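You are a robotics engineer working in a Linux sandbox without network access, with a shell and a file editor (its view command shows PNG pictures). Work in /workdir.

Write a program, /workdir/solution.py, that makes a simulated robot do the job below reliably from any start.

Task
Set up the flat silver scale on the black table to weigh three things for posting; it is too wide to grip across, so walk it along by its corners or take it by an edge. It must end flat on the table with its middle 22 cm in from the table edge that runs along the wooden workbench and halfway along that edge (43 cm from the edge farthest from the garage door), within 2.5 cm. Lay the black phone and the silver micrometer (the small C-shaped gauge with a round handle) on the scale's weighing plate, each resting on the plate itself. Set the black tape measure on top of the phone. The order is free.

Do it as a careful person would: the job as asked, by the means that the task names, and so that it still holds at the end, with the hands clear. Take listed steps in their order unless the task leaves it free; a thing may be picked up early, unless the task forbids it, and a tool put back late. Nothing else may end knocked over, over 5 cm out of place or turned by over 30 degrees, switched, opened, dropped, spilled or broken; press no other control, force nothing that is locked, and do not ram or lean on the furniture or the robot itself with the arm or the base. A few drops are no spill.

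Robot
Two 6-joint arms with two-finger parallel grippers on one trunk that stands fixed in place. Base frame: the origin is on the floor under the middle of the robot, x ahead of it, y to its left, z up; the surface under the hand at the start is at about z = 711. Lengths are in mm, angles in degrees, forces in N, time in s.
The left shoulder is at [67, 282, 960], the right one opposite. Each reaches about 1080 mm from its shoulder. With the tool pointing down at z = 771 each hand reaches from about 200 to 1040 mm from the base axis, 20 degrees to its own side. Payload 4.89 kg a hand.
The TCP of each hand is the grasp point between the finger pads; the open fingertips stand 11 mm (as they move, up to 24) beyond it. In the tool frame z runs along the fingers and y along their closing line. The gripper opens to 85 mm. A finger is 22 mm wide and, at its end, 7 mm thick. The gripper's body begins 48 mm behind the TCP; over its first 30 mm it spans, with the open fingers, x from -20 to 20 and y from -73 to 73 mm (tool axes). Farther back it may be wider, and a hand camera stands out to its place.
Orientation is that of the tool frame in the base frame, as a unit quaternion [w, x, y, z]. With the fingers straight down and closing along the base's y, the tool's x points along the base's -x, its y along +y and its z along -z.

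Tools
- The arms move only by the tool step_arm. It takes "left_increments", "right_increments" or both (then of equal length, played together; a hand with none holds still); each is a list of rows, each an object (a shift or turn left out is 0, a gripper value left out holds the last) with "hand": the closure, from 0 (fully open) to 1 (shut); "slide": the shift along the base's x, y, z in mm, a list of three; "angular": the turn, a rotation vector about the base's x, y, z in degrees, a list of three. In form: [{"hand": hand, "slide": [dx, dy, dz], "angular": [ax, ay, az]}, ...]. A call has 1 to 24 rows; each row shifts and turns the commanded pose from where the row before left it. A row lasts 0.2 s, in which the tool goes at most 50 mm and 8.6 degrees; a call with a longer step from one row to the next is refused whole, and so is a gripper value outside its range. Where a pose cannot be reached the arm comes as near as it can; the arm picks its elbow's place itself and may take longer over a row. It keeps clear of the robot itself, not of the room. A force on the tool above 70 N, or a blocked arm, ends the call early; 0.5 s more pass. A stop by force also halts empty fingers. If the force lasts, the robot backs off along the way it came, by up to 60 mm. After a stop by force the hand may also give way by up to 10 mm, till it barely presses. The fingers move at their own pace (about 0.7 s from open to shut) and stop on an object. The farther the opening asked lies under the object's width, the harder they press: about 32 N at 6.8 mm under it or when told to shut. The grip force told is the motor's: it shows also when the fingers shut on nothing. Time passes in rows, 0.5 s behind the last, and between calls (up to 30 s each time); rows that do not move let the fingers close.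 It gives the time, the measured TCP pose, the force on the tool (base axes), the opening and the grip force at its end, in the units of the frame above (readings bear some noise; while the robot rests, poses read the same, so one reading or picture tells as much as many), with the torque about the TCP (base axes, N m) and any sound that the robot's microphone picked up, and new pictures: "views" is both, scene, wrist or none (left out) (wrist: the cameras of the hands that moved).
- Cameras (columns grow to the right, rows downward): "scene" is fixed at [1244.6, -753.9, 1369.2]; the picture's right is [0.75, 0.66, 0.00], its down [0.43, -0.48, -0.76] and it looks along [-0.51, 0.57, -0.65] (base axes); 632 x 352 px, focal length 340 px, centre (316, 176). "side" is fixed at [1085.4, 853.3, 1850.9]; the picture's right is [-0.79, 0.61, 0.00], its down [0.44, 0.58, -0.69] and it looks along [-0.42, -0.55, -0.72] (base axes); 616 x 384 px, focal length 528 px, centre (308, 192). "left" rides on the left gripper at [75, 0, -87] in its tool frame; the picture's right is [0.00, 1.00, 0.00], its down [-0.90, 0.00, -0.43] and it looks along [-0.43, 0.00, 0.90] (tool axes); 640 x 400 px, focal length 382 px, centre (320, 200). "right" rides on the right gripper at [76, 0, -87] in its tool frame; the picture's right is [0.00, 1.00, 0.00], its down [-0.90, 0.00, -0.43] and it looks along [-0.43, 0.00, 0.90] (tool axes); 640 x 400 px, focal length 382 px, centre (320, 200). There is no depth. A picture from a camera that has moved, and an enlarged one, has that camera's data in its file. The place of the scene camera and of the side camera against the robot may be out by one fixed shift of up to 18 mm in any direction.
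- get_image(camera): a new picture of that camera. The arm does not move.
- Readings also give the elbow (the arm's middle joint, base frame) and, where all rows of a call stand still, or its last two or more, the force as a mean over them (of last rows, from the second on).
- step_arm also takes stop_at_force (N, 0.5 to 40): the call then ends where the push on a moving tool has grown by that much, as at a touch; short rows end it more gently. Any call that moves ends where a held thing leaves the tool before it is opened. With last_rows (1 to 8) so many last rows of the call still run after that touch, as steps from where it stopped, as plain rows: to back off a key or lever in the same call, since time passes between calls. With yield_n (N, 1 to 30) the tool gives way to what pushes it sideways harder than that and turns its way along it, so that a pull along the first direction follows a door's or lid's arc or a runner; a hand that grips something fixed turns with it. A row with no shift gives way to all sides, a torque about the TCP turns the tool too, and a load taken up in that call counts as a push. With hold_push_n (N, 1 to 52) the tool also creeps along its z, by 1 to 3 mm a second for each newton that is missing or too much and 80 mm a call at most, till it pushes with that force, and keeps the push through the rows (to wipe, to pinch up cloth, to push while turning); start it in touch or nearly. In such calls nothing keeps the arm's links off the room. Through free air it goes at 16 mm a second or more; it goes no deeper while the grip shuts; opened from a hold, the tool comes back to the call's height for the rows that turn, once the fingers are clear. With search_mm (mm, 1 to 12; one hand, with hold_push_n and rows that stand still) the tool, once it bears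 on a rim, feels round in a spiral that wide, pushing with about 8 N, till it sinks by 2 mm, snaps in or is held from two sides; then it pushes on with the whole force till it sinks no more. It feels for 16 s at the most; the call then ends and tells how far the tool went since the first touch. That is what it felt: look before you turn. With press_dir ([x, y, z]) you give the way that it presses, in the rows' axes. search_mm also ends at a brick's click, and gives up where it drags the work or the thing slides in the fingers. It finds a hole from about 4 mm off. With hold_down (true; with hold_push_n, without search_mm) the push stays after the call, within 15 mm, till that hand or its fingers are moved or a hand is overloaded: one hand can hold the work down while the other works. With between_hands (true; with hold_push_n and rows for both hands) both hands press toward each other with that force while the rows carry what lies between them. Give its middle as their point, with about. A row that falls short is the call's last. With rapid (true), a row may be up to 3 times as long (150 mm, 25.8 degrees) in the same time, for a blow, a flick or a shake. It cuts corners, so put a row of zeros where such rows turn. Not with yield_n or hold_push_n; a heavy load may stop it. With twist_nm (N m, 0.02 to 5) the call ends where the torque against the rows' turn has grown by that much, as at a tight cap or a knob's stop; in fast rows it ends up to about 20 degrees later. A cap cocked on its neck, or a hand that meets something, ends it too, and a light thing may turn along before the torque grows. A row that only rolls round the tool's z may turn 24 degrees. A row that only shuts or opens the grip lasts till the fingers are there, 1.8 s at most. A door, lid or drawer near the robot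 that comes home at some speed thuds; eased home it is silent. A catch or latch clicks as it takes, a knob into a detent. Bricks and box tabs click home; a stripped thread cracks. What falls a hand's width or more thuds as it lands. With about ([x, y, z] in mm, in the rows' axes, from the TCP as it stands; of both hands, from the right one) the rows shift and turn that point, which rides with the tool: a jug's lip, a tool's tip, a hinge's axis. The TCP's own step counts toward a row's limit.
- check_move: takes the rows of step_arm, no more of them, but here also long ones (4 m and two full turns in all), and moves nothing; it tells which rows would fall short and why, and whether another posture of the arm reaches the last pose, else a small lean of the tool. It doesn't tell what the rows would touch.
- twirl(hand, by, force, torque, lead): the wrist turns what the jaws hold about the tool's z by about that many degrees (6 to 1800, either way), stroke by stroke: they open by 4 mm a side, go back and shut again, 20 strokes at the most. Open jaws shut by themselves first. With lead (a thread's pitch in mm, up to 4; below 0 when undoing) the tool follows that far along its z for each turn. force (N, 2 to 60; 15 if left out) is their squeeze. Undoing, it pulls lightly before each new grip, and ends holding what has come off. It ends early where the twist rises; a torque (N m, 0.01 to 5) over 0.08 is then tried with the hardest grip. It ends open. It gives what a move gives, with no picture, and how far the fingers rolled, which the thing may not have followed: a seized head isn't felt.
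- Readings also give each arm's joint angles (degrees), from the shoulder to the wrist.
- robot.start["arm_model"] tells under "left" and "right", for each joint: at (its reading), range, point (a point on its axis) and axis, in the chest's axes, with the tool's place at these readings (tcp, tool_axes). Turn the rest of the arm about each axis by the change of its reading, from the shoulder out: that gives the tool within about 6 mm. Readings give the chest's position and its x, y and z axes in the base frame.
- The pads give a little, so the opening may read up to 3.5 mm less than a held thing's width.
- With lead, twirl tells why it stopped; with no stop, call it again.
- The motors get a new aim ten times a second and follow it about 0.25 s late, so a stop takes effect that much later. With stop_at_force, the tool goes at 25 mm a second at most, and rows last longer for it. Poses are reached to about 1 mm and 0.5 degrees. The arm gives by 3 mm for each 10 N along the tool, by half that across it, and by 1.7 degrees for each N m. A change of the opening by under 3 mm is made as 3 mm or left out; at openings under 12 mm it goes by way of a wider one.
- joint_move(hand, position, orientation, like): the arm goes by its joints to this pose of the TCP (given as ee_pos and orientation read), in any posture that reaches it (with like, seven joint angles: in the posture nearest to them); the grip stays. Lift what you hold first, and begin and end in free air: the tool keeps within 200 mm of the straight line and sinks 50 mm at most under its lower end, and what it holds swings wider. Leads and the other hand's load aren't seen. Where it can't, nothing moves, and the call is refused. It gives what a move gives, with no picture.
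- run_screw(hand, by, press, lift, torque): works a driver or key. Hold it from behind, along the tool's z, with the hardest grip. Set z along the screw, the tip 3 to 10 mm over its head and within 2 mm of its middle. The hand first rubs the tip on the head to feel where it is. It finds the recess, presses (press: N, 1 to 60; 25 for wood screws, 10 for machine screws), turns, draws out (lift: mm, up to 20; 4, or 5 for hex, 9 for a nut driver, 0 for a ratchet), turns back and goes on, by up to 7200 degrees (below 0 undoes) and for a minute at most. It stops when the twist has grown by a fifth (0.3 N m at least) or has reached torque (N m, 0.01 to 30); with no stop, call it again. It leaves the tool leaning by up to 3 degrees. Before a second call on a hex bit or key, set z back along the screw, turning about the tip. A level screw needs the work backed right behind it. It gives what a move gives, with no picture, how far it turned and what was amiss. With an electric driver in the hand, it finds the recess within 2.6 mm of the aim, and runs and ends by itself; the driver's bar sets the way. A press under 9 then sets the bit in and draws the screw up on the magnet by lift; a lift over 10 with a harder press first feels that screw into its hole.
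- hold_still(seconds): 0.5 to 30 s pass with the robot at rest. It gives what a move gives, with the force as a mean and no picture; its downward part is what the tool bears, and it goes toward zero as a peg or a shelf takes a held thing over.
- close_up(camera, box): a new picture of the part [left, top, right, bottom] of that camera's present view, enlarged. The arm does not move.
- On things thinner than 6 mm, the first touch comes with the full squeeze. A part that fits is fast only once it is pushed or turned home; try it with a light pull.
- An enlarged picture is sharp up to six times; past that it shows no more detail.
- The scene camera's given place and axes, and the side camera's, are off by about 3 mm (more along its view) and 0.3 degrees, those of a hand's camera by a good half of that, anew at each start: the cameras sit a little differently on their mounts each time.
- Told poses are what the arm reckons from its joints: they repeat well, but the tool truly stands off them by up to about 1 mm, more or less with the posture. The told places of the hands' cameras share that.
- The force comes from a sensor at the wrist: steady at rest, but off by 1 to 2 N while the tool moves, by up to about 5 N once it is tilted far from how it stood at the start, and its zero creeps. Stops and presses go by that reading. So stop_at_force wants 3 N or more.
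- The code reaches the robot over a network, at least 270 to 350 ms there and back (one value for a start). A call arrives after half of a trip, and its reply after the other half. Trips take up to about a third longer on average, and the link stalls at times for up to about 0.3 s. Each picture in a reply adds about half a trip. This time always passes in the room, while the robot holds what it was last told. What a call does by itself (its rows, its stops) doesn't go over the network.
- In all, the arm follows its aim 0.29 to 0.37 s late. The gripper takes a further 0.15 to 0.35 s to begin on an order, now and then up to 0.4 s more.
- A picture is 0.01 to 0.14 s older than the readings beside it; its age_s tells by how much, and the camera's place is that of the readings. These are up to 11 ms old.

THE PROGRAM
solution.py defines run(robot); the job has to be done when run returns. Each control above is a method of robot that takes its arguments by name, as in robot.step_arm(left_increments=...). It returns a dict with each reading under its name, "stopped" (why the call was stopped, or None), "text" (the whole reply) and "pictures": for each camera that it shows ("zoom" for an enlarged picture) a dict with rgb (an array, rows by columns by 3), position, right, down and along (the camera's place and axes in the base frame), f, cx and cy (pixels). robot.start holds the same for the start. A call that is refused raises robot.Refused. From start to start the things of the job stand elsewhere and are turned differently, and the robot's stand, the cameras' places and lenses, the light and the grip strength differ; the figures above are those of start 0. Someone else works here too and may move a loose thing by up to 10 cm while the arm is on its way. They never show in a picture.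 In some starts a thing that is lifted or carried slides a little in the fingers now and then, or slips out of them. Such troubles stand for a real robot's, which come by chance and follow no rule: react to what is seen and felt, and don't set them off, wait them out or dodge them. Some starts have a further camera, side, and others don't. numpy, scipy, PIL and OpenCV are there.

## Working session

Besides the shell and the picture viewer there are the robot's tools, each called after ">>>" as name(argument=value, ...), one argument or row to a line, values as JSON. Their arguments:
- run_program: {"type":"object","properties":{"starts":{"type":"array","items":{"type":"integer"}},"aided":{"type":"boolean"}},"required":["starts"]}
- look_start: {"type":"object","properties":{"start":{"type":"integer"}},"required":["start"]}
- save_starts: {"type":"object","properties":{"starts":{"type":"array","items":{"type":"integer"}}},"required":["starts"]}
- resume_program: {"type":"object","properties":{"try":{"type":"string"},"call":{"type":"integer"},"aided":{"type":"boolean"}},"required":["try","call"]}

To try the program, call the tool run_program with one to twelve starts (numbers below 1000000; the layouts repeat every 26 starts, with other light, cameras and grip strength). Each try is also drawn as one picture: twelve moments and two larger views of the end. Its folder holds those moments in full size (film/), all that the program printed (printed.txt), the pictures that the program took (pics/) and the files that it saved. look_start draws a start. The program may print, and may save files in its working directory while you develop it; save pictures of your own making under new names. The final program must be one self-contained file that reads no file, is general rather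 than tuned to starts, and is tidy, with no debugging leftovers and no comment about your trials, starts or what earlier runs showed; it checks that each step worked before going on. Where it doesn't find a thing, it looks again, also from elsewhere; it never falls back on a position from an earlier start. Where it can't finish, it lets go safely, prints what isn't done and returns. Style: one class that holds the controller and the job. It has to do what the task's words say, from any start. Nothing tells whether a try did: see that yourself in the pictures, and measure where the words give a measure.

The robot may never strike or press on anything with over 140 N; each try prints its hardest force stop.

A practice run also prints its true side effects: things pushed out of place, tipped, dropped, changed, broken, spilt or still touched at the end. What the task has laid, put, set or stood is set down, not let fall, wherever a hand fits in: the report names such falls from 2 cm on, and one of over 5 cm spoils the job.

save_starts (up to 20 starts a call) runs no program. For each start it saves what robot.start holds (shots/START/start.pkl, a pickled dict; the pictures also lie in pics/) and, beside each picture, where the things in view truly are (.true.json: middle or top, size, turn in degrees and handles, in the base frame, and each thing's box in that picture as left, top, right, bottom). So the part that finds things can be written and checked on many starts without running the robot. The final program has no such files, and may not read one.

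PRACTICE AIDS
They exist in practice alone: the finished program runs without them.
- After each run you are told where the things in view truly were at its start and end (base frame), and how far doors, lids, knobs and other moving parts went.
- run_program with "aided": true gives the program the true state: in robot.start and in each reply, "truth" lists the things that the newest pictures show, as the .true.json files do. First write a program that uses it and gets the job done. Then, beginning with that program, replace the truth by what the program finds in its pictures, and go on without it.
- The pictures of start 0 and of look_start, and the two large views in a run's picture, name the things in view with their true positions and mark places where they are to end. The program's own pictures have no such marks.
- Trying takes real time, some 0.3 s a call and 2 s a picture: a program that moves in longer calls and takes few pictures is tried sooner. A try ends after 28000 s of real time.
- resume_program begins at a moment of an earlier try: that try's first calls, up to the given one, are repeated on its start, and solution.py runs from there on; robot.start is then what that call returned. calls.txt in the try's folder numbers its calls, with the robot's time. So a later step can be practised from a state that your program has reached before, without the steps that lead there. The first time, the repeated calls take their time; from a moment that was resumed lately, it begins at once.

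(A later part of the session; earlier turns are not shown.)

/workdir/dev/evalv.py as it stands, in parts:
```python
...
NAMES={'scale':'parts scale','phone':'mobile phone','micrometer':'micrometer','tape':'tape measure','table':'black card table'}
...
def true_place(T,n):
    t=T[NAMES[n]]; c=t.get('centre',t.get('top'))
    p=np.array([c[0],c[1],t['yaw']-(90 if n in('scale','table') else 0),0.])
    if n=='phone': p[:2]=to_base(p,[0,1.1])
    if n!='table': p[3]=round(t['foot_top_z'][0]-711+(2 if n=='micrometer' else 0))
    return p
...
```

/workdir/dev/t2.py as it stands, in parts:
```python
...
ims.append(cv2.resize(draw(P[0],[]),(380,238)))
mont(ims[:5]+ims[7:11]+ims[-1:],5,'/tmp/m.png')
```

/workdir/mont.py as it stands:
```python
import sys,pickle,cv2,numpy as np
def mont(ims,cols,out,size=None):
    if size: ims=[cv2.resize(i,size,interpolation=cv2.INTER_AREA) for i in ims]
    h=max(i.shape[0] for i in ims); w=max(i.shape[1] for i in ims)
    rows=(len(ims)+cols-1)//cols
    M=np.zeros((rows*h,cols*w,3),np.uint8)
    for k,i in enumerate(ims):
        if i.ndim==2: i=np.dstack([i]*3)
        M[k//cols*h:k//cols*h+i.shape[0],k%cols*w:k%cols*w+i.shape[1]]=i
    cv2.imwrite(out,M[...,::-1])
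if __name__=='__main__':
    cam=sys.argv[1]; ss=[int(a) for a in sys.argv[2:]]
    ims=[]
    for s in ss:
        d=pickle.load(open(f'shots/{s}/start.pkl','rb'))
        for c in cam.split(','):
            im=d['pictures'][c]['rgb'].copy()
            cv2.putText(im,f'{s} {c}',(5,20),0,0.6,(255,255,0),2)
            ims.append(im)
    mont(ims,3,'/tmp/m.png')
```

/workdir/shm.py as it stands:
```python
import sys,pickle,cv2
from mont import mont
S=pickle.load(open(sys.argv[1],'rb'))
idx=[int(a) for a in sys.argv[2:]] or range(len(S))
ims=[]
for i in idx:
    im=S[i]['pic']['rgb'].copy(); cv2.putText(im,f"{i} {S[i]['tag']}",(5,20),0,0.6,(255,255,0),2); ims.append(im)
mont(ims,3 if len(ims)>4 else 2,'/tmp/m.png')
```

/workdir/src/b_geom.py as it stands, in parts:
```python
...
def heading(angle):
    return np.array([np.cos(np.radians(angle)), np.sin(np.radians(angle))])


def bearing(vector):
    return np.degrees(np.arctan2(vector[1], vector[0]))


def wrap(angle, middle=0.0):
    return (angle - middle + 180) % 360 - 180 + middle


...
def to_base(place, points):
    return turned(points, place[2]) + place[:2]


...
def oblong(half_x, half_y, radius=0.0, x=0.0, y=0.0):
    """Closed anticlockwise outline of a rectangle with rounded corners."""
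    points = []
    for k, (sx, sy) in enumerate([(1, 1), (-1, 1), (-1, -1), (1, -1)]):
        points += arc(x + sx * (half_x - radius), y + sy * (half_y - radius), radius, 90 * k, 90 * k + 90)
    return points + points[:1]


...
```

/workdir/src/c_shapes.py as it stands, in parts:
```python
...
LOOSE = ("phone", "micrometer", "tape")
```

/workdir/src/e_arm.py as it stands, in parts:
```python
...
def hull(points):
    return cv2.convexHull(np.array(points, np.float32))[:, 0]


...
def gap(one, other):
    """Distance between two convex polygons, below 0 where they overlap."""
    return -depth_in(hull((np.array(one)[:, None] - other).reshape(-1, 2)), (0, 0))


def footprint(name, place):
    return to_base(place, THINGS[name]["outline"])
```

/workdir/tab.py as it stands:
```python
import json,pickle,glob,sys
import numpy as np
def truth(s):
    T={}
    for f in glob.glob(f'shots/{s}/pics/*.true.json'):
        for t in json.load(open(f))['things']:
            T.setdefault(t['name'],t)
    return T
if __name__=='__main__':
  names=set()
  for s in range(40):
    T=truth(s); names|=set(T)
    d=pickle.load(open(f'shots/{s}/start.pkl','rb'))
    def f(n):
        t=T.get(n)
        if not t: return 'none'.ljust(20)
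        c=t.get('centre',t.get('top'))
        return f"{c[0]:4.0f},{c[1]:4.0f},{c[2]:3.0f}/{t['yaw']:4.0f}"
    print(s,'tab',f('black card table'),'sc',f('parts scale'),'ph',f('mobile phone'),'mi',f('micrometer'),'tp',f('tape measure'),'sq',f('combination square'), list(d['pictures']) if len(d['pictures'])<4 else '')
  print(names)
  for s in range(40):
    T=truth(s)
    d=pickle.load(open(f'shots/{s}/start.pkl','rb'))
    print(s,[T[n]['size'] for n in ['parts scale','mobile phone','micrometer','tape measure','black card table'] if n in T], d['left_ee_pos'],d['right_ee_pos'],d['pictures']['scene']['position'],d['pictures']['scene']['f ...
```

```bash
cd /workdir && cat > dev/lay.py <<'EOF'
from evalv import *
import os; os.chdir('/workdir')
for s in range(26):
    T=truth(s); P={n:true_place(T,n) for n in NAMES if NAMES[n] in T}
    g=to_base(P['micrometer'],(19.8,4.5))
    f=lambda n:' '.join(f'{v:5.0f}' for v in P[n][:3])
    print(f'{s:2d} tab',P['table'][:2],'sc',f('scale'),'| ph',f('phone'),'| tp',f('tape'),'| mi',f('micrometer'),'grip',g.round(),'r',np.linalg.norm(g-[67,282]).round())
EOF
cd dev && python3 lay.py; cd ..; python3 -c "
import pickle
d=pickle.load(open('shots/0/start.pkl','rb'))
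for k,v in d['arm_model']['left'].items(): print(k,v)"
```

```text
 0 tab [666. -66.] sc   790   198     0 | ph   673   -36    13 | tp   522   -50  -158 | mi   336   311   109 grip [325. 328.] r 262.0
 1 tab [616. -66.] sc   887    31     0 | ph   675   -45   -14 | tp   468   -24   -66 | mi   267   224  -143 grip [254. 208.] r 201.0
 2 tab [716. -66.] sc  1030    85     0 | ph   718   -53  -179 | tp   580   -80   -86 | mi   488   326   117 grip [475. 342.] r 412.0
 3 tab [666. -66.] sc  1020    52     0 | ph   747  -130    22 | tp   549  -134  -161 | mi   288   222    97 grip [281. 241.] r 218.0
 4 tab [666. -16.] sc   826   144     0 | ph   733   -26  -170 | tp   524   -80  -163 | mi   668   345    -5 grip [688. 348.] r 625.0
 5 tab [666. -66.] sc   884   204     0 | ph   705   -77   -40 | tp   550   -62   169 | mi   370   327     7 grip [389. 334.] r 326.0
 6 tab [666. -66.] sc   889   172     0 | ph   736   -49   -10 | tp   530  -148   139 | mi   390   237   -90 grip [394. 217.] r 334.0
 7 tab [716. -16.] sc   936    54     0 | ph   710   -35   104 | tp   597   -77   111 | mi   322   283   149 grip [303. 289.] r 236.0
 8 tab [716. -66.] sc   816   219     0 | ph   713   -63     9 | tp   556  -144   115 | mi   449   219    93 grip [443. 239.] r 379.0
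 9 tab [666. -66.] sc  1008   261     0 | ph   709   -36    -2 | tp   557   -91   165 | mi   495   261   118 grip [482. 276.] r 415.0
10 tab [666. -66.] sc   898   229     0 | ph   730   -66    97 | tp   601  -109  -154 | mi   404   226    -3 grip [424. 229.] r 361.0
11 tab [616. -66.] sc   970   201     0 | ph   650   -86    56 | tp   481  -120    90 | mi   464   195    80 grip [463. 215.] r 402.0
12 tab [666. -16.] sc   901   343     0 | ph   788    10   178 | tp   652   -70   -90 | mi   351   314   159 grip [331. 317.] r 266.0
13 tab [616. -66.] sc   714   283     0 | ph   525   -49   -22 | tp   485  -199    42 | mi   417   230   172 grip [397. 228.] r 334.0
14 tab [716. -66.] sc   927   205     0 | ph   628   -40   -15 | tp   562  -149  -165 | mi   445   313    50 grip [454. 331.] r 390.0
15 tab [716. -16.] sc  1067   293     0 | ph   785   -20  -155 | tp   572    -8   -39 | mi   471   297   170 grip [451. 296.] r 384.0
16 tab [666. -16.] sc   994   179     0 | ph   637   -16   156 | tp   487  -108   175 | mi   360   343   -44 grip [377. 332.] r 314.0
17 tab [666. -66.] sc   921   158     0 | ph   704  -107   -58 | tp   532   -64   -84 | mi   659   325     9 grip [678. 333.] r 613.0
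18 tab [666. -16.] sc   862   302     0 | ph   578   -12   147 | tp   535  -149    42 | mi   430   381     5 grip [449. 387.] r 397.0
19 tab [666. -66.] sc   891    42     0 | ph   590   -33    -3 | tp   594  -149   127 | mi   356   274   -32 grip [375. 267.] r 309.0
20 tab [666. -66.] sc  1016   179     0 | ph   736  -139   180 | tp   536  -107  -144 | mi   388   292  -106 grip [387. 272.] r 320.0
21 tab [666. -66.] sc   790   266     0 | ph   743   -63   -37 | tp   543   -56    76 | mi   455   251    40 grip [467. 267.] r 401.0
22 tab [716. -66.] sc   887   208     0 | ph   838   -87   -94 | tp   571  -124    15 | mi   510   221  -130 grip [501. 203.] r 441.0
23 tab [716. -66.] sc   920   155     0 | ph   714  -104  -134 | tp   579  -115  -164 | mi   563    79    82 grip [561.  99.] r 527.0
24 tab [666. -16.] sc   822   116     0 | ph   705   -79   -13 | tp   556   -86  -120 | mi   404   383  -178 grip [384. 378.] r 332.0
25 tab [616. -66.] sc   751   290     0 | ph   668  -102    54 | tp   518  -121  -179 | mi   475   302   164 grip [455. 303.] r 388.0
at [-2.74, 1.29, 0.0, 114.61, 115.84, 90.0, -2.72]
range [[-170.0, 170.0], [-95.0, 112.0], [0.0, 0.0], [2.0, 164.0], [-66.0, 273.0], [-170.0, 170.0], [-175.0, 175.0]]
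point [[60.0, 420.0, 0.0], [66.6, 282.2, 0.0], [66.6, 282.2, 0.0], [69.9, 413.5, 424.9], [422.1, 430.3, 253.7], [428.2, 303.4, 253.7], [528.0, 308.2, 153.6]]
axis [[0.0, 0.0, -1.0], [-0.0477, 0.9989, 0.0], [0.0, 0.0, 0.0], [-0.0477, 0.9989, 0.0], [0.0477, -0.9989, 0.0], [0.9989, 0.0477, -0.0011], [0.0011, 0.0001, 1.0]]
slides [False, False, False, False, False, False, False]
tcp [527.8, 308.2, 11.5]
tool_axes [[-1.0, -0.0002, 0.0011], [-0.0002, 1.0, -0.0001], [-0.0011, -0.0001, -1.0]]
```

```bash
cd /workdir && cat > dev/lay2.py <<'EOF'
from evalv import *
import os; os.chdir('/workdir')
exec(open('src/e_arm.py').read())
ims=[]
for s in range(26):
    T=truth(s); P={n:true_place(T,n) for n in NAMES if NAMES[n] in T}
    sc=P['scale']; goal=P['table'][:2]+[0,210]; way=goal-sc[:2]; along=way/np.linalg.norm(way)
    holds = [((-110, y), 180) for y in range(-54, 55, 6)]
    holds += [((x, side * 85), side * 90) for x in range(-78, 43, 6) for side in (-1, 1)]
    holds += [((-90, side * 65) + 20 * heading(side * a), side * a) for a in (120, 135, 150) for side in (-1, 1)]
    pt,out=min(holds,key=lambda h:abs(h[0][0]*along[1]-h[0][1]*along[0])+1000*(np.dot(h[0],along)<0))
    tw=abs(pt[0]*along[1]-pt[1]*along[0])
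    fp=footprint('scale',sc); sw=hull(np.r_[fp,fp+way])
    o=''
    im=np.zeros((200,290,3),np.uint8)
    def D(poly,c): cv2.polylines(im,[np.int32((np.array(poly)-[160,480])*[1,-1]/3.7)],True,c)
    D(to_base(P['table'],oblong(430,430,80)),(90,90,90)); D(sw,(0,120,0)); D(fp,(255,255,255)); D(fp+way,(0,255,0))
    D(to_base(np.r_[P['table'][:2]+[-285,26],76],oblong(190,12)),(120,120,0)); D(to_base(np.r_[P['table'][:2]+[305,-89],10],oblong(130,25)),(120,120,0))
    for n in LOOSE:
        L={'phone':45,'micrometer':55,'tape':120}[n]
        h=to_base(np.r_[sc[:2]+pt,out],oblong(L/2,15,x=L/2)); hs=hull(np.r_[h,h+way])
        f=footprint(n,P[n]); D(f,(255,120,120))
        if n=='micrometer': D(hs,(80,80,255))
        o+=f' {n[:2]} {gap(sw,f):4.0f} {gap(hs,f):4.0f} |'
    cv2.putText(im,str(s),(5,15),0,.5,(255,255,0)); ims.append(im)
    print(s,'way',way.round(),'ang %3.0f'%wrap(bearing(way)-180),'out',out,'twist %2.0f'%tw,o)
mont(ims,6,'/tmp/m.png')
EOF
cd dev && python3 lay2.py
```

```text
0 way [-124.  -54.] ang  24 out 180 twist  0  ph   43  104 | mi  174  175 | ta   81   93 |
1 way [-271.  113.] ang -23 out 180 twist  2  ph  -10   81 | mi  193  145 | ta   64  119 |
2 way [-314.   59.] ang -11 out 180 twist  3  ph   40  115 | mi   77   83 | ta  114  175 |
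3 way [-354.   92.] ang -15 out 180 twist  1  ph   67  148 | mi  234  179 | ta  153  216 |
4 way [-160.   50.] ang -17 out 180 twist  2  ph   34  151 | mi   39   88 | ta  155  216 |
5 way [-218.  -60.] ang  15 out 180 twist  0  ph   62  128 | mi  165  198 | ta   91  125 |
6 way [-223.  -28.] ang   7 out 180 twist  2  ph   59  131 | mi  142  106 | ta  171  223 |
7 way [-220.  140.] ang -32 out 150 twist  6  ph   -4  108 | mi  202  151 | ta  127  237 |
8 way [-100.  -75.] ang  37 out -135 twist  1  ph   74   76 | mi  128  133 | ta  172   81 |
9 way [-342. -117.] ang  19 out 180 twist  2  ph   55  112 | mi    2   54 | ta  117  146 |
10 way [-232.  -85.] ang  20 out 180 twist  2  ph   44  121 | mi  103   97 | ta  129  166 |
11 way [-354.  -57.] ang   9 out 180 twist  0  ph   64  140 | mi   15  -29 | ta  150  201 |
12 way [-235. -149.] ang  32 out -150 twist  6  ph   57  128 | mi  129  200 | ta  153  158 |
13 way [ -98. -139.] ang  55 out -90 twist  0  ph   61   26 | mi   14  132 | ta  223  112 |
14 way [-211.  -61.] ang  16 out 180 twist  2  ph   56   85 | mi  162  174 | ta  178  211 |
15 way [-351.  -99.] ang  16 out 180 twist  1  ph   68  161 | mi   61  109 | ta   97  122 |
16 way [-328.   15.] ang  -3 out 180 twist  1  ph   60  133 | mi  167  141 | ta  197  257 |
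17 way [-255.  -14.] ang   3 out 180 twist  0  ph   85  156 | mi   59  130 | ta   97  159 |
18 way [-196. -108.] ang  29 out 180 twist  6  ph   58   66 | mi  121  191 | ta  223  236 |
19 way [-225.  102.] ang -24 out 180 twist  2  ph   16   98 | mi  162  111 | ta  139  192 |
20 way [-350.  -35.] ang   6 out 180 twist  1  ph  158  226 | mi  160  148 | ta  131  184 |
21 way [-124. -122.] ang  45 out -90 twist  6  ph   50   72 | mi   69  193 | ta   89   -7 |
22 way [-171.  -64.] ang  21 out 180 twist  1  ph   66  161 | mi   76   81 | ta  155  179 |
23 way [-204.  -11.] ang   3 out 180 twist  0  ph   84  155 | mi   13   -5 | ta  141  201 |
24 way [-156.   78.] ang -27 out 180 twist  1  ph   75  183 | mi  145  130 | ta  154  210 |
25 way [-135. -146.] ang  47 out -90 twist  0  ph   81  118 | mi   13  132 | ta  148   28 |
```

View /tmp/m.png

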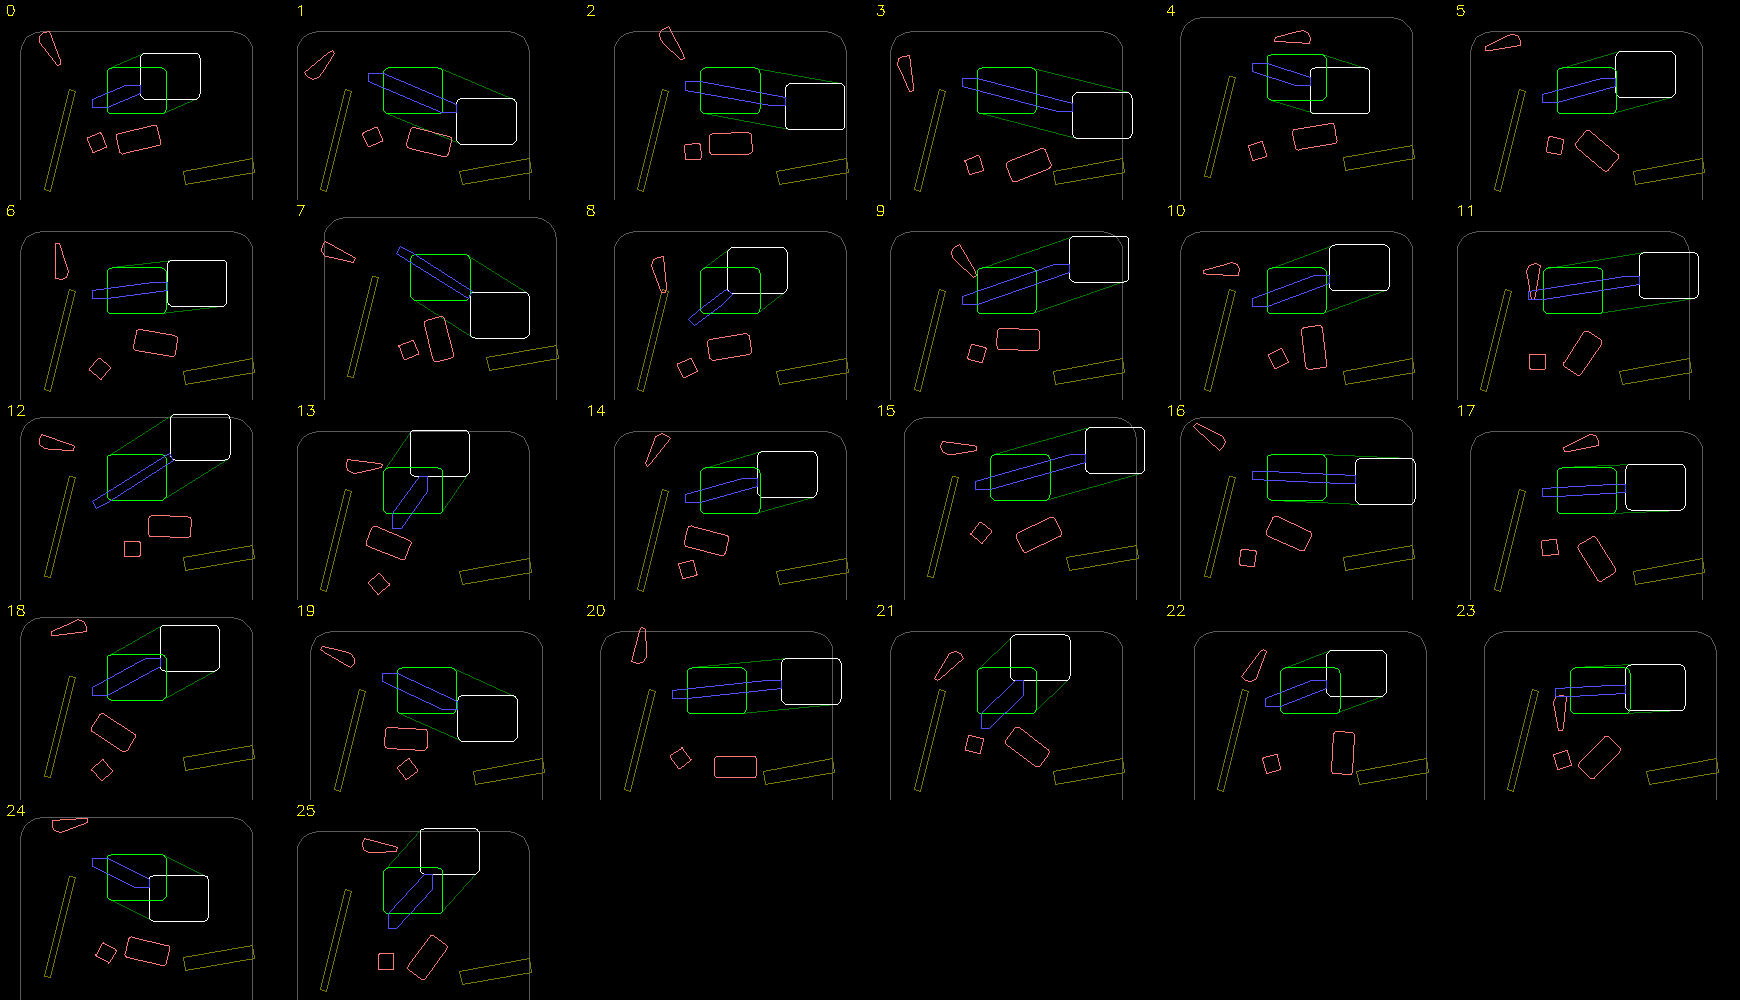

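```bash
cd /workdir && python3 shm.py runs/010_start0/shots.pkl 30 39 41 42 43 45 46 44 40 && python3 shm.py runs/010_start15/shots.pkl 1 2 3 4 && cp /tmp/m.png /tmp/m2.png && python3 shm.py runs/010_start0/shots.pkl 30 39 41 42 43 45
```

```text
(no output)
```

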